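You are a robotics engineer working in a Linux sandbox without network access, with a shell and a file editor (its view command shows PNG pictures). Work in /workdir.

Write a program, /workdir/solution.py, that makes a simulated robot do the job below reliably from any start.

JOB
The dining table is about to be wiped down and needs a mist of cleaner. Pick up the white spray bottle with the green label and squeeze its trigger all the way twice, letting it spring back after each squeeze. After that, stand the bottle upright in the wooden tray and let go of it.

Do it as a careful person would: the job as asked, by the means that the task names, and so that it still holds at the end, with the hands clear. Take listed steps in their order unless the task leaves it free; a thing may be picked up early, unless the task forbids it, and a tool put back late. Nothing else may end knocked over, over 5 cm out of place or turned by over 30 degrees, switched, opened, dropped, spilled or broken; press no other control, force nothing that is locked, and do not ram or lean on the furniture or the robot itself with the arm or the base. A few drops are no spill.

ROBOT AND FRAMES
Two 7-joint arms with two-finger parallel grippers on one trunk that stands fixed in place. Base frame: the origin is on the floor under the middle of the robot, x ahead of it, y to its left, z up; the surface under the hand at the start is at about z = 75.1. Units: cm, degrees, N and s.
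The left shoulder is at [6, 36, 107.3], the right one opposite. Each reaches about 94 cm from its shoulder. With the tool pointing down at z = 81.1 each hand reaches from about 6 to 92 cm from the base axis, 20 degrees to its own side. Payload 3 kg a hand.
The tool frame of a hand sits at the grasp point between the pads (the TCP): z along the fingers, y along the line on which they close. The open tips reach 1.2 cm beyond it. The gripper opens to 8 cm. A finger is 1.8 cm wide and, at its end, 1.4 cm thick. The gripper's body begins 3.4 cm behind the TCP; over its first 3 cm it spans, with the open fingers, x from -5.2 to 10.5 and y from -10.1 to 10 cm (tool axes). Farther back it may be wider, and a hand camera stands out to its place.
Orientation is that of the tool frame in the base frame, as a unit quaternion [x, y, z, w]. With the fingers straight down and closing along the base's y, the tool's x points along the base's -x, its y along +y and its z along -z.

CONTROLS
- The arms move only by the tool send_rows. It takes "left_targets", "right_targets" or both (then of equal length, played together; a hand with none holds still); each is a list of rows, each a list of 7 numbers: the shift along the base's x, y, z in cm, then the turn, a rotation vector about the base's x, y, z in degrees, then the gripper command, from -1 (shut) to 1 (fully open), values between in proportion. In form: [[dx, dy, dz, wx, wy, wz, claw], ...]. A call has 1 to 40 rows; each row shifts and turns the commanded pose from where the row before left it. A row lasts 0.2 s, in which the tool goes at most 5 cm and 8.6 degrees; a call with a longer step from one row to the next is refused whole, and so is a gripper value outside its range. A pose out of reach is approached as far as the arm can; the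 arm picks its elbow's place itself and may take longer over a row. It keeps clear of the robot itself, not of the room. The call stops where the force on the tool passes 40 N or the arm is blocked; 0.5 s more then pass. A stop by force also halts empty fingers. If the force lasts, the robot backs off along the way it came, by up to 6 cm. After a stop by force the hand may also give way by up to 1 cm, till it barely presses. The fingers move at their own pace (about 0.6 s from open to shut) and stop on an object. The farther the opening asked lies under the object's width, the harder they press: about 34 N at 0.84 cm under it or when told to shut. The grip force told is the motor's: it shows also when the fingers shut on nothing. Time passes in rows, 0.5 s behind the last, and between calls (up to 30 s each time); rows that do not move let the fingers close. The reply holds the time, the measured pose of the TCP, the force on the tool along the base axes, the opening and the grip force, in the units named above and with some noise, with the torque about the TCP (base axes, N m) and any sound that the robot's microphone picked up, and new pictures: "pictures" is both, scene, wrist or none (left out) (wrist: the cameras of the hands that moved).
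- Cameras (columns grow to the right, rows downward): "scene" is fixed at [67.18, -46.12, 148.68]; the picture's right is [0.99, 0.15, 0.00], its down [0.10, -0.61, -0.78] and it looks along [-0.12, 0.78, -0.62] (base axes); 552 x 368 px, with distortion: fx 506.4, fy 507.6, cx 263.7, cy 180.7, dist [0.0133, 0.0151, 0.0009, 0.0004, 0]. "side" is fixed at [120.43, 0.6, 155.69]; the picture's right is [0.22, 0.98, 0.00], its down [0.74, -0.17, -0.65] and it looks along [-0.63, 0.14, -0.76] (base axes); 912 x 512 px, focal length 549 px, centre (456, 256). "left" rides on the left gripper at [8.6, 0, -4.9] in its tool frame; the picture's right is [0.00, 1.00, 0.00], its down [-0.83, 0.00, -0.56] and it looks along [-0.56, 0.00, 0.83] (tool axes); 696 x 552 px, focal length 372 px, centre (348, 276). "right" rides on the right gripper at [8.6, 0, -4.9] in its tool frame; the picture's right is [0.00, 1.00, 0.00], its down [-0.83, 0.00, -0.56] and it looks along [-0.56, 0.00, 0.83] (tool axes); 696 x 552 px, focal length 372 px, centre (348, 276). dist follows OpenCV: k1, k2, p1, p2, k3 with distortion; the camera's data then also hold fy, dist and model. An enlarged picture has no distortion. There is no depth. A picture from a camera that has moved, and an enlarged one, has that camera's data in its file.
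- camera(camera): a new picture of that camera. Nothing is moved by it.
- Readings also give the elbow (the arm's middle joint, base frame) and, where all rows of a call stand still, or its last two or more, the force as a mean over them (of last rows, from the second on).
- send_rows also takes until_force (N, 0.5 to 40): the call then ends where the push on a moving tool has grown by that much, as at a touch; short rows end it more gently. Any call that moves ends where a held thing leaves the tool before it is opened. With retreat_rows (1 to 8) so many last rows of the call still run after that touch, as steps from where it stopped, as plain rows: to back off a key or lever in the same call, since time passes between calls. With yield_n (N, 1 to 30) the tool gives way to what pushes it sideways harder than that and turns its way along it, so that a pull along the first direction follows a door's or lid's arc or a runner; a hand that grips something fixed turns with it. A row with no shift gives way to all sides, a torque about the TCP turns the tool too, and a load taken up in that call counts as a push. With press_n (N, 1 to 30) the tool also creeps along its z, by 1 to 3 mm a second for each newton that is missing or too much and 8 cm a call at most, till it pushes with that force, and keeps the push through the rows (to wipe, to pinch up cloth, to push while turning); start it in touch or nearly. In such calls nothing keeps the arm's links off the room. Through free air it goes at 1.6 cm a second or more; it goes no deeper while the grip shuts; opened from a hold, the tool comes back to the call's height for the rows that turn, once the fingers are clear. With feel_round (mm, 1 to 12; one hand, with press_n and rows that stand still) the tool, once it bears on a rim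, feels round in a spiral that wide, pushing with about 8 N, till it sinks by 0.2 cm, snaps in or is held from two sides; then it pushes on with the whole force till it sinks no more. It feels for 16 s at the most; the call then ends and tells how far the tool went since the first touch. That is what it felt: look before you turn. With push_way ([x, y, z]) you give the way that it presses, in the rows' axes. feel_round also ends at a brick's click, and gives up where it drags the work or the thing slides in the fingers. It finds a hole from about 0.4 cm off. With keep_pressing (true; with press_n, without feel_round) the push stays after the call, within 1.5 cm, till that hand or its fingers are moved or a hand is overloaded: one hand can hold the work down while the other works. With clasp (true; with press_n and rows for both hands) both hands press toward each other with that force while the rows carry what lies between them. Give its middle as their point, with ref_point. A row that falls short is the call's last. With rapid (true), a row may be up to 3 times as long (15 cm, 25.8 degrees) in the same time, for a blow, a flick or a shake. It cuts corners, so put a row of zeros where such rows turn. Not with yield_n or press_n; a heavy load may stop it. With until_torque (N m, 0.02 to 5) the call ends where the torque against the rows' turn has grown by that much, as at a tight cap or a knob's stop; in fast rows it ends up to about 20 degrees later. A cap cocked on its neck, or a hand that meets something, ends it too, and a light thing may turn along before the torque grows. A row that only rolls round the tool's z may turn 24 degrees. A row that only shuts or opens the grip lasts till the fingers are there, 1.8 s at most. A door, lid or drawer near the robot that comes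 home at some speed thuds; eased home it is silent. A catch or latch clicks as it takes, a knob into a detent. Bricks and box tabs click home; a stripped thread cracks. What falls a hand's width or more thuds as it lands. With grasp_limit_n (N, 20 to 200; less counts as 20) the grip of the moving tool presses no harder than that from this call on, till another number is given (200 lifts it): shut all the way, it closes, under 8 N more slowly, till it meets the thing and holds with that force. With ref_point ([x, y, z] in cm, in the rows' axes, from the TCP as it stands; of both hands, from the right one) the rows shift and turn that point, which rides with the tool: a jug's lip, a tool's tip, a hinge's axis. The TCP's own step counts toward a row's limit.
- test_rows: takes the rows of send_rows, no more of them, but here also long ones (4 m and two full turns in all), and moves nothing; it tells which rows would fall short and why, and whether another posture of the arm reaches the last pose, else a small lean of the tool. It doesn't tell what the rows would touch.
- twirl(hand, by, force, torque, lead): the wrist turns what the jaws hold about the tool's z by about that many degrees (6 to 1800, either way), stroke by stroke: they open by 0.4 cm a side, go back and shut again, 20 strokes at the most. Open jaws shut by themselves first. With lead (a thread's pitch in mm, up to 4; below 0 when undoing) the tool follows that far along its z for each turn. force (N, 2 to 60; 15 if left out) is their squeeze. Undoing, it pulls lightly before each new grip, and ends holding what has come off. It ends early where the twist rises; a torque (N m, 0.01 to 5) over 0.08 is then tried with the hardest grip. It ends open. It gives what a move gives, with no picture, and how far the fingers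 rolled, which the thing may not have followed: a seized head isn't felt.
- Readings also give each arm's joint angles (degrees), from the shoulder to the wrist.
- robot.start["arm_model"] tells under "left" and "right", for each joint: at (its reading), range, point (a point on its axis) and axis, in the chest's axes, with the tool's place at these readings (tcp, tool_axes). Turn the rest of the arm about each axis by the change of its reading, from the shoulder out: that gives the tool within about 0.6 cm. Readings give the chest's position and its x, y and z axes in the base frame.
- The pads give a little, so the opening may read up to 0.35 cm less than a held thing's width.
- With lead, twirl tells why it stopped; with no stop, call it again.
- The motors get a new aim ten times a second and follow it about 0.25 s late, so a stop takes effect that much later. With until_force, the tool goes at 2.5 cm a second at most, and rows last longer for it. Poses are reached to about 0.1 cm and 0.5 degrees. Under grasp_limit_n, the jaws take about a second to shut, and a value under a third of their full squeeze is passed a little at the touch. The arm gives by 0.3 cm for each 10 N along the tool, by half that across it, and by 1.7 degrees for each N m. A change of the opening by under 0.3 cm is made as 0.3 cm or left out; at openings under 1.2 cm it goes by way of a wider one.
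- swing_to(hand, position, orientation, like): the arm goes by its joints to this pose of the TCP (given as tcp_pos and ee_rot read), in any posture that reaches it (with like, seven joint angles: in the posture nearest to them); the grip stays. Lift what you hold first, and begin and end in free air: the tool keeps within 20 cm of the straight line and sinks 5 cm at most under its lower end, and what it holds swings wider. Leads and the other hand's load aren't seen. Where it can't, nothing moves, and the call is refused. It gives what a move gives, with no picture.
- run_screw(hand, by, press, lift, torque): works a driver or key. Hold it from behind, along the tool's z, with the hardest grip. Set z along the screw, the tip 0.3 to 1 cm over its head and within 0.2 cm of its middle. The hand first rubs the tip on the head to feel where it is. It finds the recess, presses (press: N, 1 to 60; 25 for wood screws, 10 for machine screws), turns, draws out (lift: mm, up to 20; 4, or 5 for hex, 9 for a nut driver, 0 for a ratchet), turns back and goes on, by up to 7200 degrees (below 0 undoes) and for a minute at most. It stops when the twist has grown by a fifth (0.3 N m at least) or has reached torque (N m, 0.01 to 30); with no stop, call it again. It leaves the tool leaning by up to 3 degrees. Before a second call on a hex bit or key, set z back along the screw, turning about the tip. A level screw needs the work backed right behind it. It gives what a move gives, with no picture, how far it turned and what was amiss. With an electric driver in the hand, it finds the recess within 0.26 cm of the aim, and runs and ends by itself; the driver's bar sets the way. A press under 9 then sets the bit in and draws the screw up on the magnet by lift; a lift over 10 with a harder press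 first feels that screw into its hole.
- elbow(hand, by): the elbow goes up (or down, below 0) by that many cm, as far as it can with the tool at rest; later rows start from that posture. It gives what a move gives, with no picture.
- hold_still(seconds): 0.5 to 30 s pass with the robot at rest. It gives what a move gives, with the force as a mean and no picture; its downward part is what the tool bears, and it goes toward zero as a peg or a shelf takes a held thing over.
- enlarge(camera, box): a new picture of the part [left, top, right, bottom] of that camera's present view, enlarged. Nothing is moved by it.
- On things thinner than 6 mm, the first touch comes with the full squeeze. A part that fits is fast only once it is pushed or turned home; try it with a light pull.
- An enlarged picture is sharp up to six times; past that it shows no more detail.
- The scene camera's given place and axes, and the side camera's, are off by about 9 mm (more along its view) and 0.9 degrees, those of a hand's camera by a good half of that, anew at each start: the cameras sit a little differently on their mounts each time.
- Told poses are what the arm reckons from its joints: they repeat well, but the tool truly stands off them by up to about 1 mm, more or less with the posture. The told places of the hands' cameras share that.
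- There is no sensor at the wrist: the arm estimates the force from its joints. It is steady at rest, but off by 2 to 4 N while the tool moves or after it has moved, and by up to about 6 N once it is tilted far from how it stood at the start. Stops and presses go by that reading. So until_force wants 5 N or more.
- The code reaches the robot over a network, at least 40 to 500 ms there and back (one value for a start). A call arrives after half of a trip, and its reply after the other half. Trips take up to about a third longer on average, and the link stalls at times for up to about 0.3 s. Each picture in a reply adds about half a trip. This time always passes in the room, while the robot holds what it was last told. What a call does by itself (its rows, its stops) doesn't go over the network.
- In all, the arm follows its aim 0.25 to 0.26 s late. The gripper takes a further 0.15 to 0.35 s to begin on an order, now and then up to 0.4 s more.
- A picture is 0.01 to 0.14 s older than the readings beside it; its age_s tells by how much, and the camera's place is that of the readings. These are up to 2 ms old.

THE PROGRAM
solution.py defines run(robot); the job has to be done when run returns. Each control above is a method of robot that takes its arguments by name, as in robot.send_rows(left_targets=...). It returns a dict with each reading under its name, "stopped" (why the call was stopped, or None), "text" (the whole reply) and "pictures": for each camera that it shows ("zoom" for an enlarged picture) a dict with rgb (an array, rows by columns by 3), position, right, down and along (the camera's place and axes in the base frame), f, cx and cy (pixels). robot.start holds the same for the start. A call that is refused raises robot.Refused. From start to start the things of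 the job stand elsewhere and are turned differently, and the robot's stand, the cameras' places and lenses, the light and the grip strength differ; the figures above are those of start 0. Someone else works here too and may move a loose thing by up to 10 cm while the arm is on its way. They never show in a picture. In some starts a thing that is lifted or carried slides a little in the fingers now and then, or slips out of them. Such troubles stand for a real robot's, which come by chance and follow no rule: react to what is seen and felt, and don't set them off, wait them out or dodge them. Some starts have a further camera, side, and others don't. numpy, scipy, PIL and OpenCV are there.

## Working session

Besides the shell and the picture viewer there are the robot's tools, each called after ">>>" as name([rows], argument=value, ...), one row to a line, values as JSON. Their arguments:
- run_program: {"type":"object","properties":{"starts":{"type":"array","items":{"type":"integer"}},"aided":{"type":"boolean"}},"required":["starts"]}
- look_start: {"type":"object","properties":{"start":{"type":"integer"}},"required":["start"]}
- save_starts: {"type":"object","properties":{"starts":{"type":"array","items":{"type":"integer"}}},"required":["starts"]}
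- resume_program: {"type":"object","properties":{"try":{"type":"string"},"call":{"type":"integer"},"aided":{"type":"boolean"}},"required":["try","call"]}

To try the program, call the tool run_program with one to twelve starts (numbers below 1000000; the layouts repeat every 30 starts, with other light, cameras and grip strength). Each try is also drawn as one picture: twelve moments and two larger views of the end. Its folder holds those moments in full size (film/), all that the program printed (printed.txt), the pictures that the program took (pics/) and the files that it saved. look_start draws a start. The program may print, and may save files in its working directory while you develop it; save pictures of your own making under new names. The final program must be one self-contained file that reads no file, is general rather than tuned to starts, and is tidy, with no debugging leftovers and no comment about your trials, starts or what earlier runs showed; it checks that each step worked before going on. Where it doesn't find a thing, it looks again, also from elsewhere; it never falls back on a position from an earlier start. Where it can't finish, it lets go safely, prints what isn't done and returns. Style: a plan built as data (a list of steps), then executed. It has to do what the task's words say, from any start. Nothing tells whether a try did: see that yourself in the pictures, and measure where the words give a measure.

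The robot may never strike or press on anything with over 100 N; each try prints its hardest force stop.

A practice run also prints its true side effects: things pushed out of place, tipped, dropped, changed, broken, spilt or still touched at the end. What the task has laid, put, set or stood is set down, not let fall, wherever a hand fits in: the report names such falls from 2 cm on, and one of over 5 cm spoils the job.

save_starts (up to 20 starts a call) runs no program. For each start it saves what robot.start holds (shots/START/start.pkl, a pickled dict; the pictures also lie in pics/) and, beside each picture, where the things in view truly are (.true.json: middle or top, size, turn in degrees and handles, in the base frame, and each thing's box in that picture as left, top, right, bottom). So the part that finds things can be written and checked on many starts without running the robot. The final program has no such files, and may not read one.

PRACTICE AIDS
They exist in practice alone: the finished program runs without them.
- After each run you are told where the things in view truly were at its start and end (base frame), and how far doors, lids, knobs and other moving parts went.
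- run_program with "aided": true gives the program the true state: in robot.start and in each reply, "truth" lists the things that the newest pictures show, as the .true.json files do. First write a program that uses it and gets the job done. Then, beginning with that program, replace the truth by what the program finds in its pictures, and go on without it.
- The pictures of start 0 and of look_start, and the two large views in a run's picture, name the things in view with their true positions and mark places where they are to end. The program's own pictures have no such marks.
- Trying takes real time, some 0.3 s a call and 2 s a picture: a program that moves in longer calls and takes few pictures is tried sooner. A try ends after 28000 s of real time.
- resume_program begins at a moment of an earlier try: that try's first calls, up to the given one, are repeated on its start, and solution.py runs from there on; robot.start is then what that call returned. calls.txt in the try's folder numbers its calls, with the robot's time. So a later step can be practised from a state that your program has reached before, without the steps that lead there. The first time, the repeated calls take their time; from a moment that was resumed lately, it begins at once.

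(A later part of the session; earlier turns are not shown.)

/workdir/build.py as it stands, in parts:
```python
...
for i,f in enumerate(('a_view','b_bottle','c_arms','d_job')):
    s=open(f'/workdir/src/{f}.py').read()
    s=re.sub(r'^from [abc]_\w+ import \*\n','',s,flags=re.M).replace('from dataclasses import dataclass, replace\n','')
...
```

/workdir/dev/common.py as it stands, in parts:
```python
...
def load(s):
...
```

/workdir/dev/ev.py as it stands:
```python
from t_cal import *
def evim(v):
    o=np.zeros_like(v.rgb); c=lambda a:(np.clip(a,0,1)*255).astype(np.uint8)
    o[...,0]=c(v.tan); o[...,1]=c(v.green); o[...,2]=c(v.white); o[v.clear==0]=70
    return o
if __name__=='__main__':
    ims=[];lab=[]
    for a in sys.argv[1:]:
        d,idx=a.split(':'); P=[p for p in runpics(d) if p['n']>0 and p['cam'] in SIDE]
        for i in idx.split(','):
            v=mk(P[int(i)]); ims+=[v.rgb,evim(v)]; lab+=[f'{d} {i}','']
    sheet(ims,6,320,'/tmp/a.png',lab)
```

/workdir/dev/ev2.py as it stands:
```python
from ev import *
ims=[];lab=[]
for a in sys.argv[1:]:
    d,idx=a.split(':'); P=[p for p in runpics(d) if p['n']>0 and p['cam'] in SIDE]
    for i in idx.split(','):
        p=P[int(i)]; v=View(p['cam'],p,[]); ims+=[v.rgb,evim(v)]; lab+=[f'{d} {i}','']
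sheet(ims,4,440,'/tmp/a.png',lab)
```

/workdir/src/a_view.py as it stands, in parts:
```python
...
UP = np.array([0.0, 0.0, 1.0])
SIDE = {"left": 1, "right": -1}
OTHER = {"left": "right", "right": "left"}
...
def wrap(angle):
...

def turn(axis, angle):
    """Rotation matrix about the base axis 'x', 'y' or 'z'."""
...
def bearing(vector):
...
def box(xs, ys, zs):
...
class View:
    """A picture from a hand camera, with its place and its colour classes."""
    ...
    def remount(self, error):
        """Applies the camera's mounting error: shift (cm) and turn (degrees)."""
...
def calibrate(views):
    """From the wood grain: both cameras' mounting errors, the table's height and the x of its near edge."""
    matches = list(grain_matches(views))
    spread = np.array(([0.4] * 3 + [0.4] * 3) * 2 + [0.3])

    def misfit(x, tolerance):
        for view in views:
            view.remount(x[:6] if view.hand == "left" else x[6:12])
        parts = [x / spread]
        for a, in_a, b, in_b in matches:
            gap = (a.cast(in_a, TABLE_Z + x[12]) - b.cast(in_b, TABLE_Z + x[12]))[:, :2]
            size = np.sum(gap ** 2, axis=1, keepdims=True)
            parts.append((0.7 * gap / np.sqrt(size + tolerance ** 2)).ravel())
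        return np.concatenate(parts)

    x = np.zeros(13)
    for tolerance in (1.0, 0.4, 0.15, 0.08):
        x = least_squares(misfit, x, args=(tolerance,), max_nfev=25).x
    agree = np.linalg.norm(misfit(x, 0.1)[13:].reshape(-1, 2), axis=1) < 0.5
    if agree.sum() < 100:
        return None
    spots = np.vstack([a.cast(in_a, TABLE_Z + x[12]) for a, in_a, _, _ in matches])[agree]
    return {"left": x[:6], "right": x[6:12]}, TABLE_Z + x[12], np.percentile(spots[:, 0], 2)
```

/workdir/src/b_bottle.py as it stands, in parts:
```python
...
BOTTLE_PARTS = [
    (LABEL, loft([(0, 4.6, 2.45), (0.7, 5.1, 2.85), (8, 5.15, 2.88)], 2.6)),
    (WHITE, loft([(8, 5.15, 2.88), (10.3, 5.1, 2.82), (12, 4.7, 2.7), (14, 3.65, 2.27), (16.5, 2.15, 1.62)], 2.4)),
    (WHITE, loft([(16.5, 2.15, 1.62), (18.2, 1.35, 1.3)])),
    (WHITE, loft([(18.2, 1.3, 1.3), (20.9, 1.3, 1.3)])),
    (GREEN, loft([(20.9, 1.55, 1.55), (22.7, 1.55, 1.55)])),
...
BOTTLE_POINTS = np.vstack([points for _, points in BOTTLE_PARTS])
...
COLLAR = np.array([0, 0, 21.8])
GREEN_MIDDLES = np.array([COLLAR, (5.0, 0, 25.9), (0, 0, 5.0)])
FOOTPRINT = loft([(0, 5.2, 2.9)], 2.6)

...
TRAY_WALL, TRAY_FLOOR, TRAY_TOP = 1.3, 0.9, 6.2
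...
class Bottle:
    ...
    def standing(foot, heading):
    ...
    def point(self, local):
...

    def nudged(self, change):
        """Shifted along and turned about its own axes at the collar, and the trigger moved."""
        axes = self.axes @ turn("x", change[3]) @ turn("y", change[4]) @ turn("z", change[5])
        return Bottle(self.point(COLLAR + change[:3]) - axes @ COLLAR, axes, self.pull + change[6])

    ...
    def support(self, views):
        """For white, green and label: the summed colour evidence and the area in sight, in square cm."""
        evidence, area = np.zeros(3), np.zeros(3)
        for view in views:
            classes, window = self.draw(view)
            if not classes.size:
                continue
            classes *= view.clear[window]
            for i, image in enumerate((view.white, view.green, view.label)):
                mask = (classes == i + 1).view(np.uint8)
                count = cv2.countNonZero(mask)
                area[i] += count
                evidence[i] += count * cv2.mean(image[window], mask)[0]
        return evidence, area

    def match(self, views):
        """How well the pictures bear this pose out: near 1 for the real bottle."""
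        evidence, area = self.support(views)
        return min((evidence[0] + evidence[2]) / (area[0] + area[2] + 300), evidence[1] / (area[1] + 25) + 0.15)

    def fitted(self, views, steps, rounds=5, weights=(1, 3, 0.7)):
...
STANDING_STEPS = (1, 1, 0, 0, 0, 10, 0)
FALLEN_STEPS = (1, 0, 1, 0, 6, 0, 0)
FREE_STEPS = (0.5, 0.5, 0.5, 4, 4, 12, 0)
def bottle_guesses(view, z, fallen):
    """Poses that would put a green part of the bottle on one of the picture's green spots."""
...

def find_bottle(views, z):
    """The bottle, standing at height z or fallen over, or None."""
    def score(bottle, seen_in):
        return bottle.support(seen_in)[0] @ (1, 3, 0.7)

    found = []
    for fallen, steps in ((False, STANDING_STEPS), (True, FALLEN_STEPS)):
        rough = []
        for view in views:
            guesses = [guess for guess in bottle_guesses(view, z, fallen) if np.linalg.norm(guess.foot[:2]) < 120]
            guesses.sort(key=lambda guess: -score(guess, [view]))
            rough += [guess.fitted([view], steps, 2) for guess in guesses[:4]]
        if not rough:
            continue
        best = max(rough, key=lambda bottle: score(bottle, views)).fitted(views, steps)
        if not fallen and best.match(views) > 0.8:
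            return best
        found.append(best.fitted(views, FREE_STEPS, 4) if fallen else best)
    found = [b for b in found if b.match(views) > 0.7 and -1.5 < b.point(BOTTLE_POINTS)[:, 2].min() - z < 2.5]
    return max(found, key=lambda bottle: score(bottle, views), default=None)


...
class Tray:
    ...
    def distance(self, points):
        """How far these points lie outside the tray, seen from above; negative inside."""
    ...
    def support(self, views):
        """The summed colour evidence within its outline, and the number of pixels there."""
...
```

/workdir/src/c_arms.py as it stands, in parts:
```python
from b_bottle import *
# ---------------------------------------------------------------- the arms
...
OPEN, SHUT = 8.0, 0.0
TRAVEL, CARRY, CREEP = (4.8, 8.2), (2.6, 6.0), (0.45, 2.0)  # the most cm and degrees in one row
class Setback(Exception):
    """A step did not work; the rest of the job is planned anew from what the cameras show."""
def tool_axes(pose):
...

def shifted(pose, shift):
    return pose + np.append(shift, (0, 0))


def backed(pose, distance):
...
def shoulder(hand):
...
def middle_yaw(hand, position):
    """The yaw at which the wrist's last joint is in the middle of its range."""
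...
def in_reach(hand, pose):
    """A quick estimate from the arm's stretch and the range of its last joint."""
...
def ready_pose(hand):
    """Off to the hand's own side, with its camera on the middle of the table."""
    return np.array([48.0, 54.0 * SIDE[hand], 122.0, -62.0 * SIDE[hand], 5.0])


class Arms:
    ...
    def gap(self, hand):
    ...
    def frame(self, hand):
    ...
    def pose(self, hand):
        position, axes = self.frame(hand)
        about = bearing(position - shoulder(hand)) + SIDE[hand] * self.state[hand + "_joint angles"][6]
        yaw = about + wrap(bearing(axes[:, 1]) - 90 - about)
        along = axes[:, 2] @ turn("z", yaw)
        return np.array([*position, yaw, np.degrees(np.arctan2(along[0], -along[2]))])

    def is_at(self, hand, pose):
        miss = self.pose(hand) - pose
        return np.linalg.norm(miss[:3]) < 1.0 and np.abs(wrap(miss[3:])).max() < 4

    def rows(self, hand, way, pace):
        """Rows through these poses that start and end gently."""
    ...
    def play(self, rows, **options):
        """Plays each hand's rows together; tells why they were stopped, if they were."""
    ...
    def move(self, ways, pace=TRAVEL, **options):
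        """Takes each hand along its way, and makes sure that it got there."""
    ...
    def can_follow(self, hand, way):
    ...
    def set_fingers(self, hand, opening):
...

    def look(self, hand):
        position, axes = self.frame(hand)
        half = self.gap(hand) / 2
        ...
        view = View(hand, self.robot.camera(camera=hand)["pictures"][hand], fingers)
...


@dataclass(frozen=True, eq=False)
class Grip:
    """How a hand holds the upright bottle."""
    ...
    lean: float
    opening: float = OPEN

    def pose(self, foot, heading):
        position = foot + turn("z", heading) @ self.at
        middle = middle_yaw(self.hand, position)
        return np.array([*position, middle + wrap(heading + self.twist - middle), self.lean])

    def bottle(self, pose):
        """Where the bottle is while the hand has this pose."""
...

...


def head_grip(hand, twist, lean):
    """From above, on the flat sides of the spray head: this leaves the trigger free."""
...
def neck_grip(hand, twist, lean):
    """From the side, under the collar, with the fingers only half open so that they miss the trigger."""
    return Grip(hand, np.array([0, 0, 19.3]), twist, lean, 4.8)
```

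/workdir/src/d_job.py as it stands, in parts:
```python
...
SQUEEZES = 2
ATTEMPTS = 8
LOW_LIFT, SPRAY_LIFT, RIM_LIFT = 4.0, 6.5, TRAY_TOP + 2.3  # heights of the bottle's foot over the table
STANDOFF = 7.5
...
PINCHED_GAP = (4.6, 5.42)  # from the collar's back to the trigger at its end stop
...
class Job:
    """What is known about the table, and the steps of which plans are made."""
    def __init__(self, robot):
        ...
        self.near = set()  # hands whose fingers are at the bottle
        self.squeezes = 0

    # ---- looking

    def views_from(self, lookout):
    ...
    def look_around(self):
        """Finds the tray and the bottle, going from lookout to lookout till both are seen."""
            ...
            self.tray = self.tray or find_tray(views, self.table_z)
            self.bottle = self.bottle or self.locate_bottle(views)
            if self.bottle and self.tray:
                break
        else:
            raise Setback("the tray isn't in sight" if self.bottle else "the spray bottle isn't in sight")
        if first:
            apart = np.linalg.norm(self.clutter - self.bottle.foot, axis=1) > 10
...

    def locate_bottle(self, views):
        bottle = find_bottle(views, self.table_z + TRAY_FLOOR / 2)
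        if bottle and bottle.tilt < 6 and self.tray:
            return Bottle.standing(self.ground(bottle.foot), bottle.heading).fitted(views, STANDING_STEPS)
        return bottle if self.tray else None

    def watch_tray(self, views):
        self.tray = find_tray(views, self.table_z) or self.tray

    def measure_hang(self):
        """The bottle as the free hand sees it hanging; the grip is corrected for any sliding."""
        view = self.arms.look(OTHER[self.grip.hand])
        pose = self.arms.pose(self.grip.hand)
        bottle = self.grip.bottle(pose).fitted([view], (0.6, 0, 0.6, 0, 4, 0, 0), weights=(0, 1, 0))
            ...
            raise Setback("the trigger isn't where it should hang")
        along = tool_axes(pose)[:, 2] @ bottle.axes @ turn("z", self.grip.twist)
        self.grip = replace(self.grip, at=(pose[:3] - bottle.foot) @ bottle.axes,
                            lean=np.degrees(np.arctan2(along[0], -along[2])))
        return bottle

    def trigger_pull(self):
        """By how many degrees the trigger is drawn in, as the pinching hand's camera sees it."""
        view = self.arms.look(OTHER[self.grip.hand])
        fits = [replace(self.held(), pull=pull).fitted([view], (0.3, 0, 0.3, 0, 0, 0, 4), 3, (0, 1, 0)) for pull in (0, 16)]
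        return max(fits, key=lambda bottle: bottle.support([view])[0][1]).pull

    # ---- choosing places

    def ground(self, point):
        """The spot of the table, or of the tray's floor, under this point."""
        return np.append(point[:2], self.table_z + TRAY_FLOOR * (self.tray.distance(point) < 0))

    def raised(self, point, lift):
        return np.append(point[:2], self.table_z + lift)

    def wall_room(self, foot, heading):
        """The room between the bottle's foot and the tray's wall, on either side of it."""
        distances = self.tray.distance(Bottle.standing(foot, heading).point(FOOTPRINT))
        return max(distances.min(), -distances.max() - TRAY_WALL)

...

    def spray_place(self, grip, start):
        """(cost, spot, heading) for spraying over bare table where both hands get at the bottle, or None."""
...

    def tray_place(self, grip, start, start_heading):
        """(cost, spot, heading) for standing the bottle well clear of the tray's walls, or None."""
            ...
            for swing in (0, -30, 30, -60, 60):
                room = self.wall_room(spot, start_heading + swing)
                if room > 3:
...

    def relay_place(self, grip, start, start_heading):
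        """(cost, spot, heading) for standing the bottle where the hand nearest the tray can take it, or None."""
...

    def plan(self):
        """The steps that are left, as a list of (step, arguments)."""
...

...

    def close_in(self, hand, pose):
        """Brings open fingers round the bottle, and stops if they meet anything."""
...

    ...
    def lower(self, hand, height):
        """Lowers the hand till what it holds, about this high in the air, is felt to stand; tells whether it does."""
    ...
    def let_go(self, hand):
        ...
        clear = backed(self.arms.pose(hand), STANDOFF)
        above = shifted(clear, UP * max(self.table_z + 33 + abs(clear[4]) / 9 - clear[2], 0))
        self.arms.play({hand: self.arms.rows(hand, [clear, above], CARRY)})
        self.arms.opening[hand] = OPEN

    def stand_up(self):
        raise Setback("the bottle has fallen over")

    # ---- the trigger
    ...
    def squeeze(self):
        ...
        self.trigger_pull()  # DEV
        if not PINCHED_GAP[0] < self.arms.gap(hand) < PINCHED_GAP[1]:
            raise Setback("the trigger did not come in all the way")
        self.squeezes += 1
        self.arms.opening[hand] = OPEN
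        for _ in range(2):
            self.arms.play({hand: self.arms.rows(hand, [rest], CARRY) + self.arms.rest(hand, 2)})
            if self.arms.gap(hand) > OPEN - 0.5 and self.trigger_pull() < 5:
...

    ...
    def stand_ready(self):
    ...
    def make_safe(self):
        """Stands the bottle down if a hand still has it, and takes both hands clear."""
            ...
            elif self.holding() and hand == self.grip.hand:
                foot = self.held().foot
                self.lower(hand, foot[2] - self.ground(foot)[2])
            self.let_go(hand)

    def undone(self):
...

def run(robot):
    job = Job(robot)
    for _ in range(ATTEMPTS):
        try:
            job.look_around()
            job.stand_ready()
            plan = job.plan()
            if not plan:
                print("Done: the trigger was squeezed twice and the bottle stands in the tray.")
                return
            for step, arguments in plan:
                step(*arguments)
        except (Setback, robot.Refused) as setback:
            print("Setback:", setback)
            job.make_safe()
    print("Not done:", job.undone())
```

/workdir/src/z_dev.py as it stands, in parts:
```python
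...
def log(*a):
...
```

View /tmp/a.png

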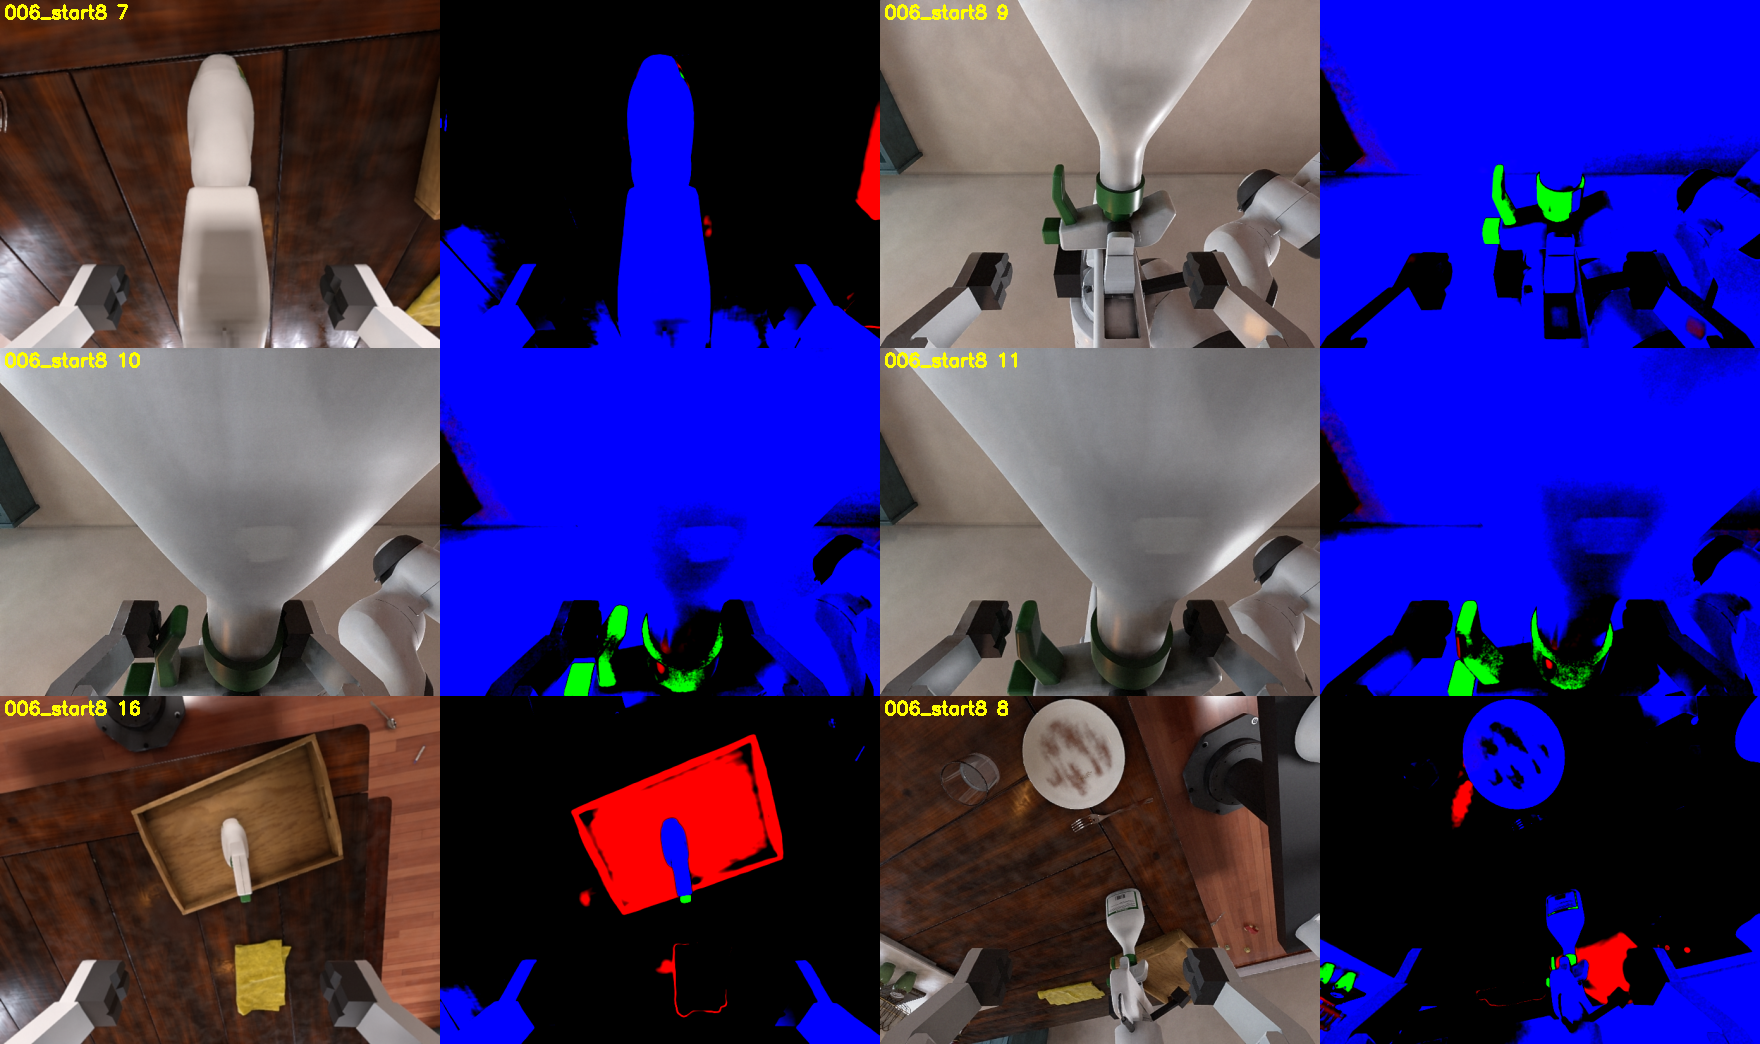

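```bash
cd /workdir; cp -r src /tmp/src_bak1; python3 - <<'E'
import re
def sub(f, a, b):
    s=open(f'src/{f}.py').read(); assert s.count(a)==1,(f,a,s.count(a)); open(f'src/{f}.py','w').write(s.replace(a,b))
def between(f, a, b, new):
    s=open(f'src/{f}.py').read(); i=s.index(a); j=s.index(b,i) if b else len(s); open(f'src/{f}.py','w').write(s[:i]+new+s[j:])
open('dev/ed.py','w').write('''
def sub(f, a, b):
    s=open(f'/workdir/src/{f}.py').read(); assert s.count(a)==1,(f,a,s.count(a)); open(f'/workdir/src/{f}.py','w').write(s.replace(a,b))
def between(f, a, b, new):
    s=open(f'/workdir/src/{f}.py').read(); i=s.index(a); j=s.index(b,i) if b else len(s); open(f'/workdir/src/{f}.py','w').write(s[:i]+new+s[j:])
''')
sub('a_view','* 2 + [0.3])','* 2 + [0.15])')
sub('b_bottle','and the area in sight, in square cm."""','and the number of pixels in sight."""')
sub('b_bottle','evidence[1] / (area[1] + 25) + 0.15)','(evidence[1] + 60) / (area[1] + 60) + 0.2)')
between('b_bottle','def find_bottle(','@dataclass(frozen=True, eq=False)\nclass Tray','''def find_bottle(views, tray):
    """The bottle, standing or fallen over, in this tray or on the table under it, or None."""
    def score(bottle, seen_in):
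        return bottle.support(seen_in)[0] @ (1, 3, 0.7)

    def credible(bottle):
        lowest = bottle.point(BOTTLE_POINTS)[:, 2].min() - z
        return bottle.match(views) > 0.7 and bottle.support(views)[0][1] > 15 and -1.5 < lowest < 2.5

    z = tray.middle[2]
    found = []
    for fallen, steps in ((False, STANDING_STEPS), (True, FALLEN_STEPS)):
        rough = []
        for view in views:
            guesses = [guess for guess in bottle_guesses(view, z, fallen) if np.linalg.norm(guess.foot[:2]) < 120]
            guesses.sort(key=lambda guess: -score(guess, [view]))
            rough += [guess.fitted([view], steps, 2) for guess in guesses[:4]]
        if not rough:
            continue
        best = max(rough, key=lambda bottle: score(bottle, views))
        best = replace(best, foot=best.foot + (tray.ground(best.foot)[2] - z) * UP).fitted(views, steps)
        if fallen:
            propped = best.fitted(views, FREE_STEPS, 4)
            best = propped if score(propped, views) > 1.06 * score(best, views) else best
        if credible(best):
            found.append(best)
            if best.match(views) > 0.8:
                break
    return max(found, key=lambda bottle: score(bottle, views), default=None)


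''')
sub('b_bottle','''    def nudged(self, change):
        return Tray(''','''    def ground(self, point):
        """The spot of its floor, or of the table, under this point."""
        return np.append(point[:2], self.middle[2] + TRAY_FLOOR * (self.distance(point) < 0))

    def wall_room(self, foot, heading):
        """The room between the standing bottle and the wall, on either side of it."""
        distances = self.distance(Bottle.standing(foot, heading).point(FOOTPRINT))
        return max(distances.min(), -distances.max() - TRAY_WALL)

    def nudged(self, change):
        return Tray(''')
sub('b_bottle','FOOTPRINT = ','BELLY = BOTTLE_PARTS[0][1]\nFOOTPRINT = ')

sub('c_arms','def shifted(pose, shift):','''def pose_of(position, axes, about):
    """The pose with these tool axes whose yaw lies within half a turn of about."""
    yaw = about + wrap(bearing(axes[:, 1]) - 90 - about)
    along = axes[:, 2] @ turn("z", yaw)
    return np.array([*position, yaw, np.degrees(np.arctan2(along[0], -along[2]))])


def shifted(pose, shift):''')
between('c_arms','        yaw = about + wrap(bearing(axes[:, 1]) - 90 - about)\n        along','    def is_at','        return pose_of(position, axes, about)\n\n')
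sub('c_arms','-62.0 * SIDE[hand], 5.0]','-62.0 * SIDE[hand], 20.0]')
sub('c_arms','with its camera on the middle of the table','with its camera looking across the table')
between('c_arms','    def look(self, hand):','@dataclass','''    def look(self, hand, mask_fingers=True):
        position, axes = self.frame(hand)
        half = self.gap(hand) / 2
        fingers = [position + box((-1.8, 1.8), (s * (half - 0.9), s * (half + 2.8)), (-4, 2)) @ axes.T for s in (1, -1)]
        view = View(hand, self.robot.camera(camera=hand)["pictures"][hand], fingers if mask_fingers else [])
        view.remount(self.mounts[hand])
        return view


''')
between('c_arms','    def pose(self, foot, heading):','    def bottle(self, pose)','''    def pose_on(self, bottle):
        position = bottle.point(self.at)
        axes = bottle.axes @ tool_axes((0, 0, 0, self.twist, self.lean))
        return pose_of(position, axes, middle_yaw(self.hand, position))

    def pose(self, foot, heading):
        return self.pose_on(Bottle.standing(foot, heading))

''')
sub('c_arms','''    opening: float = OPEN
''','''    opening: float = OPEN

    @property
    def kind(self):
        return self.hand, round(self.twist / 15), self.lean
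''')
sub('c_arms','twist, lean, 4.8)','twist, lean, 4.4)')
s=open('src/c_arms.py').read().rstrip()+'\n'; open('src/c_arms.py','w').write(s)
E
python3 - <<'E'
import sys; sys.path.insert(0,'/workdir/dev')
from common import *
for s in range(30):
    d,T=load(s); b=T['spray bottle']; t=T['wooden tray']
    print(s,b['centre'][:2],round((b['yaw']+360)%360-180),t['centre'][:2],round(t['yaw']),[k for k in T if k not in('spray bottle','wooden tray','spray bottle trigger')])
E
```

```text
0 [56.7, 2.0] -100 [78.5, 28.9] 90 []
1 [47.6, -21.2] 5 [65.6, 15.7] 2 ['dirty fork', 'used plate']
2 [59.8, -1.4] -146 [74.2, 33.5] 83 ['dirty fork']
3 [54.6, -23.5] -37 [63.7, 8.2] 26 ['dirty fork']
4 [49.6, -15.4] 165 [78.4, 30.0] -96 []
5 [74.0, -17.5] -98 [74.2, 26.7] 154 []
6 [54.6, -2.0] -154 [74.5, 23.8] -8 []
7 [72.8, -0.6] -52 [65.8, 29.5] -16 []
8 [61.3, -13.2] -5 [60.6, 36.2] 101 []
9 [59.8, -5.0] -82 [74.8, 30.5] 104 []
10 [53.3, -9.4] 145 [63.3, 15.7] -178 []
11 [82.0, -11.0] 81 [62.9, 25.9] -56 []
12 [54.3, -13.8] 52 [68.1, 26.0] -90 []
13 [80.7, -23.7] 35 [65.0, 16.5] -84 ['dirty fork']
14 [73.7, -7.2] 168 [74.9, 33.6] -83 []
15 [63.6, -14.9] 109 [58.5, 30.8] -62 ['dirty fork']
16 [63.1, -18.7] -139 [72.4, 23.2] -169 []
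17 [54.5, 1.5] 134 [70.0, 25.5] 0 []
18 [70.1, -14.0] -39 [66.2, 29.4] 73 ['dirty fork']
19 [74.0, 7.6] 169 [68.6, 35.0] 5 []
20 [75.4, -13.0] -142 [60.4, 27.5] 115 []
21 [56.6, -0.5] 103 [71.7, 35.9] 141 ['dirty fork']
22 [51.0, 6.1] -49 [62.3, 33.2] 8 []
23 [44.4, -14.0] -87 [59.4, 17.6] 21 []
24 [74.3, -8.7] 96 [79.0, 27.2] -93 []
25 [85.6, -23.3] 46 [71.9, 18.1] 71 ['dirty fork']
26 [73.7, -6.3] 59 [65.8, 34.0] -19 []
27 [50.7, -14.1] 179 [62.2, 23.6] 156 []
28 [50.4, -16.6] 61 [72.8, 32.8] 46 []
29 [64.8, -1.6] -10 [76.3, 35.4] -6 []
```

```bash
cd /workdir; python3 - <<'E'
import sys,re; sys.path.insert(0,'dev')
from ed import *
sub('d_job','''        self.squeezes = 0

''','''        self.squeezes = 0
        self.tried = []  # the kinds of grip used so far

''')
sub('d_job','''            self.bottle = self.bottle or self.locate_bottle(views)
            if self.bottle and self.tray:
                break
        else:
            raise Setback("the tray isn't in sight" if self.bottle else "the spray bottle isn't in sight")
''','''            self.bottle = self.tray and find_bottle(views, self.tray)
            if self.bottle:
                break
        else:
            raise Setback("the spray bottle isn't in sight" if self.tray else "the tray isn't in sight")
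''')
between('d_job','    def locate_bottle(','    def watch_tray','')
sub('d_job','''        along = tool_axes(pose)[:, 2] @ bottle.axes @ turn("z", self.grip.twist)
        self.grip = replace(self.grip, at=(pose[:3] - bottle.foot) @ bottle.axes,
                            lean=np.degrees(np.arctan2(along[0], -along[2])))
''','''        hold = pose_of((pose[:3] - bottle.foot) @ bottle.axes, bottle.axes.T @ tool_axes(pose), self.grip.twist)
        slide = hold[2] - self.grip.at[2]
        self.grip = replace(self.grip, at=hold[:3], lean=hold[4])
        if slide > 1.2 or bottle.tilt > 10:
            raise Setback("the bottle has slid too far in the fingers")
''')
sub('d_job','''        view = self.arms.look(OTHER[self.grip.hand])
        fits =''','''        view = self.arms.look(OTHER[self.grip.hand], mask_fingers=False)
        fits =''')
between('d_job','    def ground(self, point):','    def raised(','')
between('d_job','    def wall_room(','    def spray_place(','''    def clutter_room(self, spots):
        return np.linalg.norm(spots[:, None] - self.clutter, axis=2).min(1, initial=99)

    def safe_spot(self, point):
        """The nearest spot, in the tray or on the table, where the bottle can stand whichever way it faces."""
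        spots = self.raised(point, 0) + box(range(-15, 16), range(-15, 16), [0])
        room = np.minimum(np.abs(self.tray.distance(spots) + TRAY_WALL / 2) - TRAY_WALL / 2, self.clutter_room(spots))
        lack = np.maximum(6.2 - np.minimum(room, spots[:, 0] - self.edge_x), 0)
        return self.tray.ground(spots[np.argmin(np.linalg.norm((spots - point)[:, :2], axis=1) + 20 * lack)])

    def free_spots(self, start):
        """Spots of bare table with their costs, which favour short ways well in from the edge."""
        spots = box(range(46, 90, 2), range(-24, 26, 2), [self.table_z])
        room = np.minimum(self.tray.distance(spots), self.clutter_room(spots))
        inward = spots[:, 0] - self.edge_x
        way = np.linalg.norm(spots - start, axis=1) + np.linalg.norm(spots - self.tray.middle, axis=1)
        costs = np.maximum(26 - inward, 0) + 0.5 * np.maximum(11 - room, 0) + 0.15 * way
        return [(costs[i], spots[i]) for i in np.argsort(costs) if room[i] > 7.5 and inward[i] > 5]

''')
between('d_job','    def plan(self):','    def close_in(','''    def finished(self):
        in_tray = self.tray.distance(self.bottle.point(FOOTPRINT)).max() < 0
        return self.squeezes >= SQUEEZES and self.bottle.tilt < 6 and in_tray

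    def plan(self):
        """The steps to take next, as a list of (step, arguments)."""
        if self.bottle.tilt >= 6:
            grip, swing = self.raising_grip()
            return [(self.pick_up, (grip,)), (self.stand_up, (swing,)), (self.set_down, ())]
        to_spray = SQUEEZES - self.squeezes
        spraying = [(self.aim, ()), (self.reach_for_trigger, ()), *[(self.squeeze, ())] * to_spray,
                    (self.leave_trigger, ())] if to_spray else []
        grip = self.direct_grip(to_spray)
        if grip:
            return [(self.pick_up, (grip,)), *spraying, (self.carry_to_tray, ()), (self.set_down, ())]
        return [(self.pick_up, (self.relay_grip(),)), (self.carry_to_other_hand, ()), (self.set_down, ())]

    def overhead(self, pose):
        """This pose, raised if need be so that the hand passes over the standing bottle."""
        return shifted(pose, UP * max(self.table_z + 33 + abs(pose[4]) / 9 - pose[2], 0))

    def approach(self, grip):
        """The way to the bottle: over it, in front of it, at it."""
        grasp = grip.pose_on(self.bottle)
        return [self.overhead(backed(grasp, STANDOFF)), backed(grasp, STANDOFF), grasp]

    def can_take(self, grip):
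        way = self.approach(grip)
        return all(in_reach(grip.hand, pose) for pose in (*way, shifted(way[-1], LOW_LIFT * UP)))

    def distrust(self, grip):
        """A cost that makes the plan turn to other grips once this one has failed twice."""
        return 20 * (self.tried.count(grip.kind) // 2)

    def direct_grip(self, to_spray):
        """The best grip that serves from here to the tray, or None."""
        routes = []
        for grip in itertools.starmap(head_grip, itertools.product(SIDE, (0, 180), (0, 15, -15))):
            places = [(0.15 * abs(grip.lean) + grip.twist / 90, self.bottle.foot, self.bottle.heading)]
            if not self.can_take(grip):
                continue
            if to_spray:
                places.append(self.spray_place(grip, self.bottle.foot))
            if places[-1]:
                places.append(self.tray_place(grip, *places[-1][1:]))
            if places[-1]:
                way = self.approach(grip) + [grip.pose(self.raised(spot, RIM_LIFT), to) for _, spot, to in places[1:]]
                swing = np.abs(np.diff([pose[3] for pose in way])).sum()
                routes.append((sum(place[0] for place in places) + 0.02 * swing + self.distrust(grip), grip, way))
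        routes.sort(key=lambda route: route[0])
        return next((grip for _, grip, way in routes if self.arms.can_follow(grip.hand, way)), None)

    def relay_grip(self):
        """Any grip with which the bottle can be brought nearer."""
        grips = [head_grip(hand, twist, lean) for lean in (0, 15, -15, 30, -30) for hand in SIDE for twist in (0, 180)]
        grips += [neck_grip(hand, side + slant, 78) for slant in (0, 15, -15) for hand in SIDE for side in (90, -90)]
        for grip in sorted(filter(self.can_take, grips), key=self.distrust):
            place = self.relay_place(grip, self.bottle.foot, self.bottle.heading)
            if place and self.arms.can_follow(grip.hand, self.approach(grip) + [grip.pose(*place[1:])]):
                return grip
        raise Setback("the spray bottle is out of reach")

    def raising_way(self, grip, grasp, swing):
        """Poses that tip the lying bottle up on its foot, and turn it by swing while it is half way up."""
        lying = grip.bottle(grasp)
        start = np.append(lying.foot[:2], lying.point(BELLY)[:, 2].min())
        goal = self.safe_spot(lying.point((0, 0, 5.5))) + 0.5 * UP
        way = []
        for share in np.linspace(0, 1, 17)[1:]:
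            raised, turned, moved = (np.interp(share, (0, 0.25, 0.75, 1), course)
                                     for course in ((0, 0.4, 0.65, 1), (0, 0, 1, 1), (0, 0.8, 1, 1)))
            pose = np.array([0, 0, 0, grasp[3] + turned * swing, grasp[4] + raised * (grip.lean - grasp[4])])
            bottle = grip.bottle(pose)
            sole = np.append(bottle.foot[:2], bottle.point(BELLY)[:, 2].min())
            way.append(shifted(pose, start + moved * (goal - start) - sole))
        return way

    def raising_grip(self):
        """(grip, swing) with which a hand can take the fallen bottle by its neck and stand it up."""
        twist = bearing(np.cross(UP, self.bottle.axes[:, 2]) @ self.bottle.axes) - 90
        hands = sorted(SIDE, key=lambda hand: np.linalg.norm(shoulder(hand) - self.bottle.foot))
        grips = [neck_grip(hand, twist + flip, lean) for flip, lean in ((0, 78), (180, -78)) for hand in hands]
        options = itertools.product(filter(self.can_take, grips), range(-180, 181, 30))
        for grip, swing in sorted(options, key=lambda option: abs(option[1]) + 10 * self.distrust(option[0])):
            way = self.approach(grip)
            way += self.raising_way(grip, way[-1], swing)
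            way += [backed(way[-1], STANDOFF), self.overhead(backed(way[-1], STANDOFF))]
            if all(in_reach(grip.hand, pose) for pose in way) and self.arms.can_follow(grip.hand, way):
                return grip, swing
        raise Setback("the bottle has fallen over, out of reach")

    # ---- holding and carrying

    def held(self):
        """Where the held bottle is; a setback if it has left the fingers."""
        if not self.holding():
            raise Setback("the bottle isn't in the fingers")
        return self.grip.bottle(self.arms.pose(self.grip.hand))

    def holding(self):
        return self.grip is not None and 1.7 < self.arms.gap(self.grip.hand) < 3.6

    def look_closely(self, hand):
        """Corrects the bottle's place from this hand's camera."""
        views, known = [self.arms.look(hand)], self.bottle
        self.bottle = known.fitted(views, STANDING_STEPS if known.tilt < 6 else FALLEN_STEPS)
        if self.bottle.match(views) < 0.6 or np.linalg.norm(self.bottle.point(COLLAR) - known.point(COLLAR)) > 2.5:
            raise Setback("the bottle is no longer where it was seen")

    def pick_up(self, grip):
        hand = grip.hand
        self.tried.append(grip.kind)
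        over, before, _ = self.approach(grip)
        self.arms.move({hand: [over]})
        self.near.add(hand)
        if not self.arms.is_at(hand, before):
            self.arms.move({hand: [before]}, CARRY, until_force=12)
        self.look_closely(hand)
        _, before, grasp = self.approach(grip)
        self.arms.opening[hand] = grip.opening
        self.arms.move({hand: [backed(before, -2.5)]}, CARRY)
        self.close_in(hand, grasp)
        views = [self.arms.look(hand)]
        evidence, area = self.bottle.support(views)
        if evidence[0] < 0.6 * area[0]:
            raise Setback("the bottle isn't between the fingers")
        self.watch_tray(views + [self.arms.look(OTHER[hand])])
        self.arms.set_fingers(hand, SHUT)
        self.grip = grip
        self.held()

''')
sub('d_job','''        above = shifted(clear, UP * max(self.table_z + 33 + abs(clear[4]) / 9 - clear[2], 0))
        self.arms.play({hand: self.arms.rows(hand, [clear, above], CARRY)})''','''        self.arms.play({hand: self.arms.rows(hand, [clear, self.overhead(clear)], CARRY)})''')
sub('d_job','''    def stand_up(self):
        raise Setback("the bottle has fallen over")
''','''    def stand_up(self, swing):
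        hand = self.grip.hand
        self.arms.move({hand: self.raising_way(self.grip, self.arms.pose(hand), swing)}, CARRY)
        self.held()
''')
sub('d_job','''        self.held()
        self.trigger_pull()  # DEV
        if not PINCHED_GAP[0] < self.arms.gap(hand) < PINCHED_GAP[1]:
            raise Setback("the trigger did not come in all the way")
        self.squeezes += 1
''','''        if not PINCHED_GAP[0] < self.arms.gap(hand) < PINCHED_GAP[1]:
            raise Setback("the trigger did not come in all the way")
        self.squeezes += 1
        self.held()
        self.trigger_pull()  # DEV
''')
sub('d_job','''                foot = self.held().foot
                self.lower(hand, foot[2] - self.ground(foot)[2])
''','''                foot, heading = self.held().foot, self.held().heading
                spot = self.tray.ground(foot)
                if foot[2] > spot[2] + 2 and self.tray.wall_room(foot, heading) < 0.5:
                    spot = self.safe_spot(foot)
                    aside = shifted(self.arms.pose(hand), (spot - foot) * (1, 1, 0))
                    self.arms.play({hand: self.arms.rows(hand, [aside], CARRY)})
                self.lower(hand, foot[2] - spot[2])
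''')
between('d_job','def run(robot):',None,'''def run(robot):
    job = Job(robot)
    for attempt in range(ATTEMPTS + 1):
        try:
            job.look_around()
            if job.finished():
                print("Done: the trigger was squeezed twice and the bottle stands in the tray.")
                return
            job.stand_ready()
            for step, arguments in job.plan() if attempt < ATTEMPTS else []:
                step(*arguments)
        except (Setback, robot.Refused) as setback:
            print("Setback:", setback)
            job.make_safe()
    print("Not done:", job.undone())
''')
s=open('src/d_job.py').read().replace('self.ground(','self.tray.ground(').replace('self.wall_room(','self.tray.wall_room('); open('src/d_job.py','w').write(s)
E
python3 build.py z_dev; cat dev/t_find.py; cat > lg <<'E'
#!/bin/bash
sed -E 's/ q\[[-0-9, ]+\]//g; s/\.0([],])/\1/g; s/send_ //; s/, /,/g; s/ trig -?0\.0//; s/stopped in row/STOP/; s/the force on the tool changed.*/force/' /workdir/runs/$1/log.txt
E
chmod +x lg
```

```text
from t_cal import *
from b_bottle import *
np.set_printoptions(precision=1,suppress=True,linewidth=170)
for s in range(40):
    d,T=load(s); V=[mk(d['pictures'][h],h) for h in SIDE]; b=T['spray bottle']; t=T['wooden tray']
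    t0=time.time(); B=find_bottle(V,75.1); t1=time.time(); Y=find_tray(V,75.1)
    print(s,'None' if B is None else f"{(B.foot-b['centre'])[:2]} {wrap(B.heading-b['yaw']-180):.0f} tilt {B.tilt:.0f} m {B.match(V):.2f}",f'{t1-t0:.1f}s |','None' if Y is None else f"{(Y.middle-t['centre'])[:2]} {wrap(2*(Y.heading-t['yaw']))/2:.0f}",f'{find_tray.cover:.2f} {time.time()-t1:.1f}s')
```

>>> run_program(starts=[11,4,5,25,19,14], aided=true)

```text
start 11: the program ran to its end; ended at 217 s after 88 calls; force stops 0; side effects: none; picture: runs/007_start11/film.png
truly, at the start (base frame, cm): spray bottle middle [82.0, -11.0, 88.6], turned -99.0 degrees; spray bottle trigger middle [82.6, -7.3, 97.6], turned to -0.0 degrees (shut 0.0, open 20.0); wooden tray middle [62.9, 25.9, 78.2], turned -56.0 degrees
truly, at the end (base frame, cm): spray bottle middle [82.0, -11.0, 88.6], turned -99.0 degrees; spray bottle trigger middle [82.6, -7.3, 97.6], turned to -0.0 degrees (shut 0.0, open 20.0); wooden tray middle [62.9, 25.9, 78.2], turned -56.0 degrees
truly, parts that move: spray bottle trigger turns from 0 (shut) to 20 (open) degrees: -0 at the start, -0 to -0 on the way, -0 at the end
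Setback: the bottle is no longer where it was seen
Setback: the bottle is no longer where it was seen
Setback: the bottle is no longer where it was seen
Setback: the bottle is no longer where it was seen
Setback: the bottle is no longer where it was seen
Setback: the bottle is no longer where it was seen
Setback: the bottle is no longer where it was seen
Setback: the bottle is no longer where it was seen
Not done: 2 of 2 squeezes and standing the bottle in the tray

start 4: the program ran to its end; ended at 127 s after 75 calls; force stops 0; side effects: none; picture: runs/007_start4/film.png
truly, at the start (base frame, cm): spray bottle middle [49.6, -15.4, 88.6], turned -15.0 degrees; spray bottle trigger middle [46.0, -14.5, 97.6], turned to -0.0 degrees (shut 0.0, open 20.0); wooden tray middle [78.4, 30.0, 78.2], turned -96.0 degrees
truly, at the end (base frame, cm): spray bottle middle [79.7, 29.0, 89.5], turned 165.0 degrees; spray bottle trigger middle [83.2, 28.0, 98.5], turned to -0.0 degrees (shut 0.0, open 20.0); wooden tray middle [78.4, 30.0, 78.2], turned -96.0 degrees
truly, parts that move: spray bottle trigger turns from 0 (shut) to 20 (open) degrees: -0 at the start, -0 to 20 on the way, -0 at the end
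Setback: stopped in row 19 (left hand): the held thing left the tool; the commanded pose is now the measured one
Setback: stopped in row 5 (left hand): the held thing left the tool; the commanded pose is now the measured one
Done: the trigger was squeezed twice and the bottle stands in the tray.

start 5: the program ran to its end; ended at 100 s after 64 calls; force stops 0; side effects: none; picture: runs/007_start5/film.png
truly, at the start (base frame, cm): spray bottle middle [74.0, -17.5, 88.6], turned 82.0 degrees; spray bottle trigger middle [73.4, -21.1, 97.6], turned to -0.0 degrees (shut 0.0, open 20.0); wooden tray middle [74.2, 26.7, 78.2], turned 154.0 degrees
truly, at the end (base frame, cm): spray bottle middle [76.5, 24.7, 89.5], turned 165.0 degrees; spray bottle trigger middle [80.0, 23.8, 98.5], turned to -0.0 degrees (shut 0.0, open 20.0); wooden tray middle [74.2, 26.7, 78.2], turned 154.0 degrees
truly, parts that move: spray bottle trigger turns from 0 (shut) to 20 (open) degrees: -0 at the start, -0 to 20 on the way, -0 at the end
Done: the trigger was squeezed twice and the bottle stands in the tray.

start 25: the program ran to its end; ended at 77 s after 44 calls; force stops 0; side effects: none; picture: runs/007_start25/film.png
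truly, at the start (base frame, cm): spray bottle middle [85.6, -23.3, 88.6], turned -134.0 degrees; spray bottle trigger middle [88.1, -20.7, 97.6], turned to -0.0 degrees (shut 0.0, open 20.0); wooden tray middle [71.9, 18.1, 78.2], turned 71.0 degrees; dirty fork middle [62.0, -48.1, 76.2], turned -8.0 degrees
truly, at the end (base frame, cm): spray bottle middle [70.6, 12.1, 89.5], turned -165.0 degrees; spray bottle trigger middle [74.2, 13.0, 98.5], turned to -0.0 degrees (shut 0.0, open 20.0); wooden tray middle [71.9, 18.1, 78.2], turned 71.0 degrees
truly, parts that move: spray bottle trigger turns from 0 (shut) to 20 (open) degrees: -0 at the start, -0 to 20 on the way, -0 at the end
Done: the trigger was squeezed twice and the bottle stands in the tray.

start 19: the program ran to its end; ended at 130 s after 65 calls; force stops 0; side effects: none; picture: runs/007_start19/film.png
truly, at the start (base frame, cm): spray bottle middle [74.0, 7.6, 88.6], turned -11.0 degrees; spray bottle trigger middle [70.4, 8.3, 97.6], turned to -0.0 degrees (shut 0.0, open 20.0); wooden tray middle [68.6, 35.0, 78.2], turned 5.0 degrees
truly, at the end (base frame, cm): spray bottle middle [69.6, 33.8, 89.5], turned 180.0 degrees; spray bottle trigger middle [73.3, 33.8, 98.5], turned to -0.0 degrees (shut 0.0, open 20.0); wooden tray middle [68.6, 35.0, 78.2], turned 5.0 degrees
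truly, parts that move: spray bottle trigger turns from 0 (shut) to 20 (open) degrees: -0 at the start, -0 to 20 on the way, -0 at the end
Setback: the bottle is no longer where it was seen
Setback: the bottle is no longer where it was seen
Done: the trigger was squeezed twice and the bottle stands in the tray.

start 14: the program ran to its end; ended at 115 s after 62 calls; force stops 0; side effects: none; picture: runs/007_start14/film.png
truly, at the start (base frame, cm): spray bottle middle [73.7, -7.2, 88.6], turned -12.0 degrees; spray bottle trigger middle [70.1, -6.4, 97.6], turned to -0.0 degrees (shut 0.0, open 20.0); wooden tray middle [74.9, 33.6, 78.2], turned -83.0 degrees
truly, at the end (base frame, cm): spray bottle middle [75.8, 31.5, 89.5], turned -180.0 degrees; spray bottle trigger middle [79.5, 31.5, 98.5], turned to -0.0 degrees (shut 0.0, open 20.0); wooden tray middle [74.9, 33.6, 78.2], turned -83.0 degrees
truly, parts that move: spray bottle trigger turns from 0 (shut) to 20 (open) degrees: -0 at the start, -0 to 20 on the way, -0 at the end
Setback: the bottle is no longer where it was seen
Setback: the bottle is no longer where it was seen
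Done: the trigger was squeezed twice and the bottle stands in the tray.
```

```bash
cd /workdir; for s in 11 19 14; do ./lg 007_start$s | grep -A4 '> pick_up' | grep -v PIC | cut -c1-150 | head -24; echo; done; cd dev; python3 ev2.py 007_start11:6,12,18 007_start19:6,12 007_start14:6
```

```text
> pick_up (Grip(right [0,0,25.67] tw0 lean30.0))
   22.5 r[81.3,-14.9,111.5] n13 F [-1,-2,-2] [0,1,2] gap 8.0 8.0 g 0 0  B[82,-11,88.6] h81 t0
   25.1 r[81.4,-14.9,107.2] n4 F [-0,-2,-2] [1,-3,-2] gap 8.0 8.0 g 0 0  B[82,-11,88.6] h81 t0
   match 0.09 Bottle(mid [81.97,-11.21,88.58] h81.0 t0.0)
--
> pick_up (Grip(right [0,0,25.67] tw0 lean30.0))
   39.6 r[81.3,-14.8,111.4] n13 F [-1,0,-1] [1,-1,1] gap 8.0 8.0 g 0 0  B[82,-11,88.6] h81 t0
   42.1 r[81.4,-14.8,107.3] n4 F [-1,1,-0] [0,-2,1] gap 8.0 8.0 g 0 0  B[82,-11,88.6] h81 t0
   match -0.1 Bottle(mid [81.94,-11.25,88.58] h81.6 t0.0)
--
> pick_up (Grip(right [0,0,19.3] tw-90 lean78.0))
   57.6 r[74.6,-10.1,116.8] n14 F [-1,-0,-1] [2,1,-2] gap 8.0 8.0 g 0 0  B[82,-11,88.6] h81 t0
   66.8 r[74.8,-10.1,95.9] n11 F [-1,1,-1] [1,-0,-0] gap 8.0 8.0 g 0 0  B[82,-11,88.6] h81 t0
   match 0.36 Bottle(mid [81.56,-11.01,88.58] h82.2 t0.0)
--
> pick_up (Grip(right [0,0,19.3] tw-90 lean78.0))
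   83.5 r[74.5,-10,116.8] n14 F [-1,2,-2] [0,0,-2] gap 8.0 8.0 g 0 0  B[82,-11,88.6] h81 t0
   92.7 r[74.7,-9.9,96] n11 F [-2,1,-0] [2,1,-1] gap 8.0 8.0 g 0 0  B[82,-11,88.6] h81 t0
   match 0.22 Bottle(mid [81.81,-11.07,88.58] h88.5 t0.0)
--
> pick_up (Grip(left [0,0,19.3] tw-75 lean78.0))
   111.8 l[74.6,-12,116.8] n17 F [-1,2,-1] [1,-0,1] gap 8.0 8.0 g 0 0  B[82,-11,88.6] h81 t0
   121.1 l[74.6,-12,95.9] n11 F [-2,2,1] [1,-0,1] gap 8.0 8.0 g 0 0  B[82,-11,88.6] h81 t0
   match 0.36 Bottle(mid [80.98,-11.51,88.58] h89.4 t0.0)

> pick_up (Grip(left [0,0,25] tw0 lean0.0))
   25.5 l[74.2,7.6,108] n18 F [0,-1,-1] [0,1,1] gap 8.0 8.0 g 0 0  B[74,7.6,88.6] h169 t0
   match -0.15 Bottle(mid [74.2,7.66,88.6] h169.6 t0.0)
< SETBACK pick_up the bottle is no longer where it was seen
--
> pick_up (Grip(left [0,0,25] tw0 lean0.0))
   47.4 l[74.3,7.4,108.1] n18 F [-1,1,1] [-0,2,0] gap 8.0 8.0 g 0 0  B[74,7.6,88.6] h169 t0
   match 0.04 Bottle(mid [74.13,7.7,88.6] h169.6 t0.0)
< SETBACK pick_up the bottle is no longer where it was seen
--
> pick_up (Grip(left [0,0,25] tw180 lean0.0))
   69.3 l[74.2,7.4,108] n14 F [1,1,-0] [1,1,0] gap 8.0 8.0 g 0 0  B[74,7.6,88.6] h169 t0
   match 0.95 Bottle(mid [74.05,7.48,88.6] h169.5 t0.0)
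   71.4 l[74,7.5,105.2] n4 F [2,-0,0] [1,1,-0] gap 8.0 8.0 g 0 0  B[74,7.6,88.6] h169 t0

> pick_up (Grip(left [0,0,25.33] tw0 lean-15.0))
   22.8 l[71.7,-6.9,109.7] n19 F [2,1,2] [2,0,2] gap 8.01 8.01 g 0 0  B[73.7,-7.2,88.6] h168 t0
   24.3 l[71.8,-6.7,107.7] n3 F [1,1,2] [1,0,2] gap 8.01 8.01 g 0 0  B[73.7,-7.2,88.6] h168 t0
   match 0.25 Bottle(mid [73.91,-7.23,88.53] h167.6 t0.0)
--
> pick_up (Grip(left [0,0,25.33] tw0 lean-15.0))
   41.1 l[71.8,-6.7,109.7] n19 F [1,2,-1] [4,1,1] gap 8.01 8.01 g 0 0  B[73.7,-7.2,88.6] h168 t0
   42.6 l[71.7,-6.8,107.7] n3 F [1,1,2] [4,1,1] gap 8.01 8.01 g 0 0  B[73.7,-7.2,88.6] h168 t0
   match 0.31 Bottle(mid [73.93,-7.25,88.53] h167.6 t0.0)
--
> pick_up (Grip(left [0,0,25.33] tw180 lean15.0))
   58.9 l[71.6,-6.8,109.6] n16 F [2,-0,1] [2,2,3] gap 8.01 8.01 g 0 0  B[73.7,-7.2,88.6] h168 t0
   60.3 l[71.7,-6.7,107.7] n3 F [1,1,1] [2,2,3] gap 8.01 8.01 g 0 0  B[73.7,-7.2,88.6] h168 t0
   match 0.92 Bottle(mid [73.85,-7.39,88.53] h168.0 t0.0)
```

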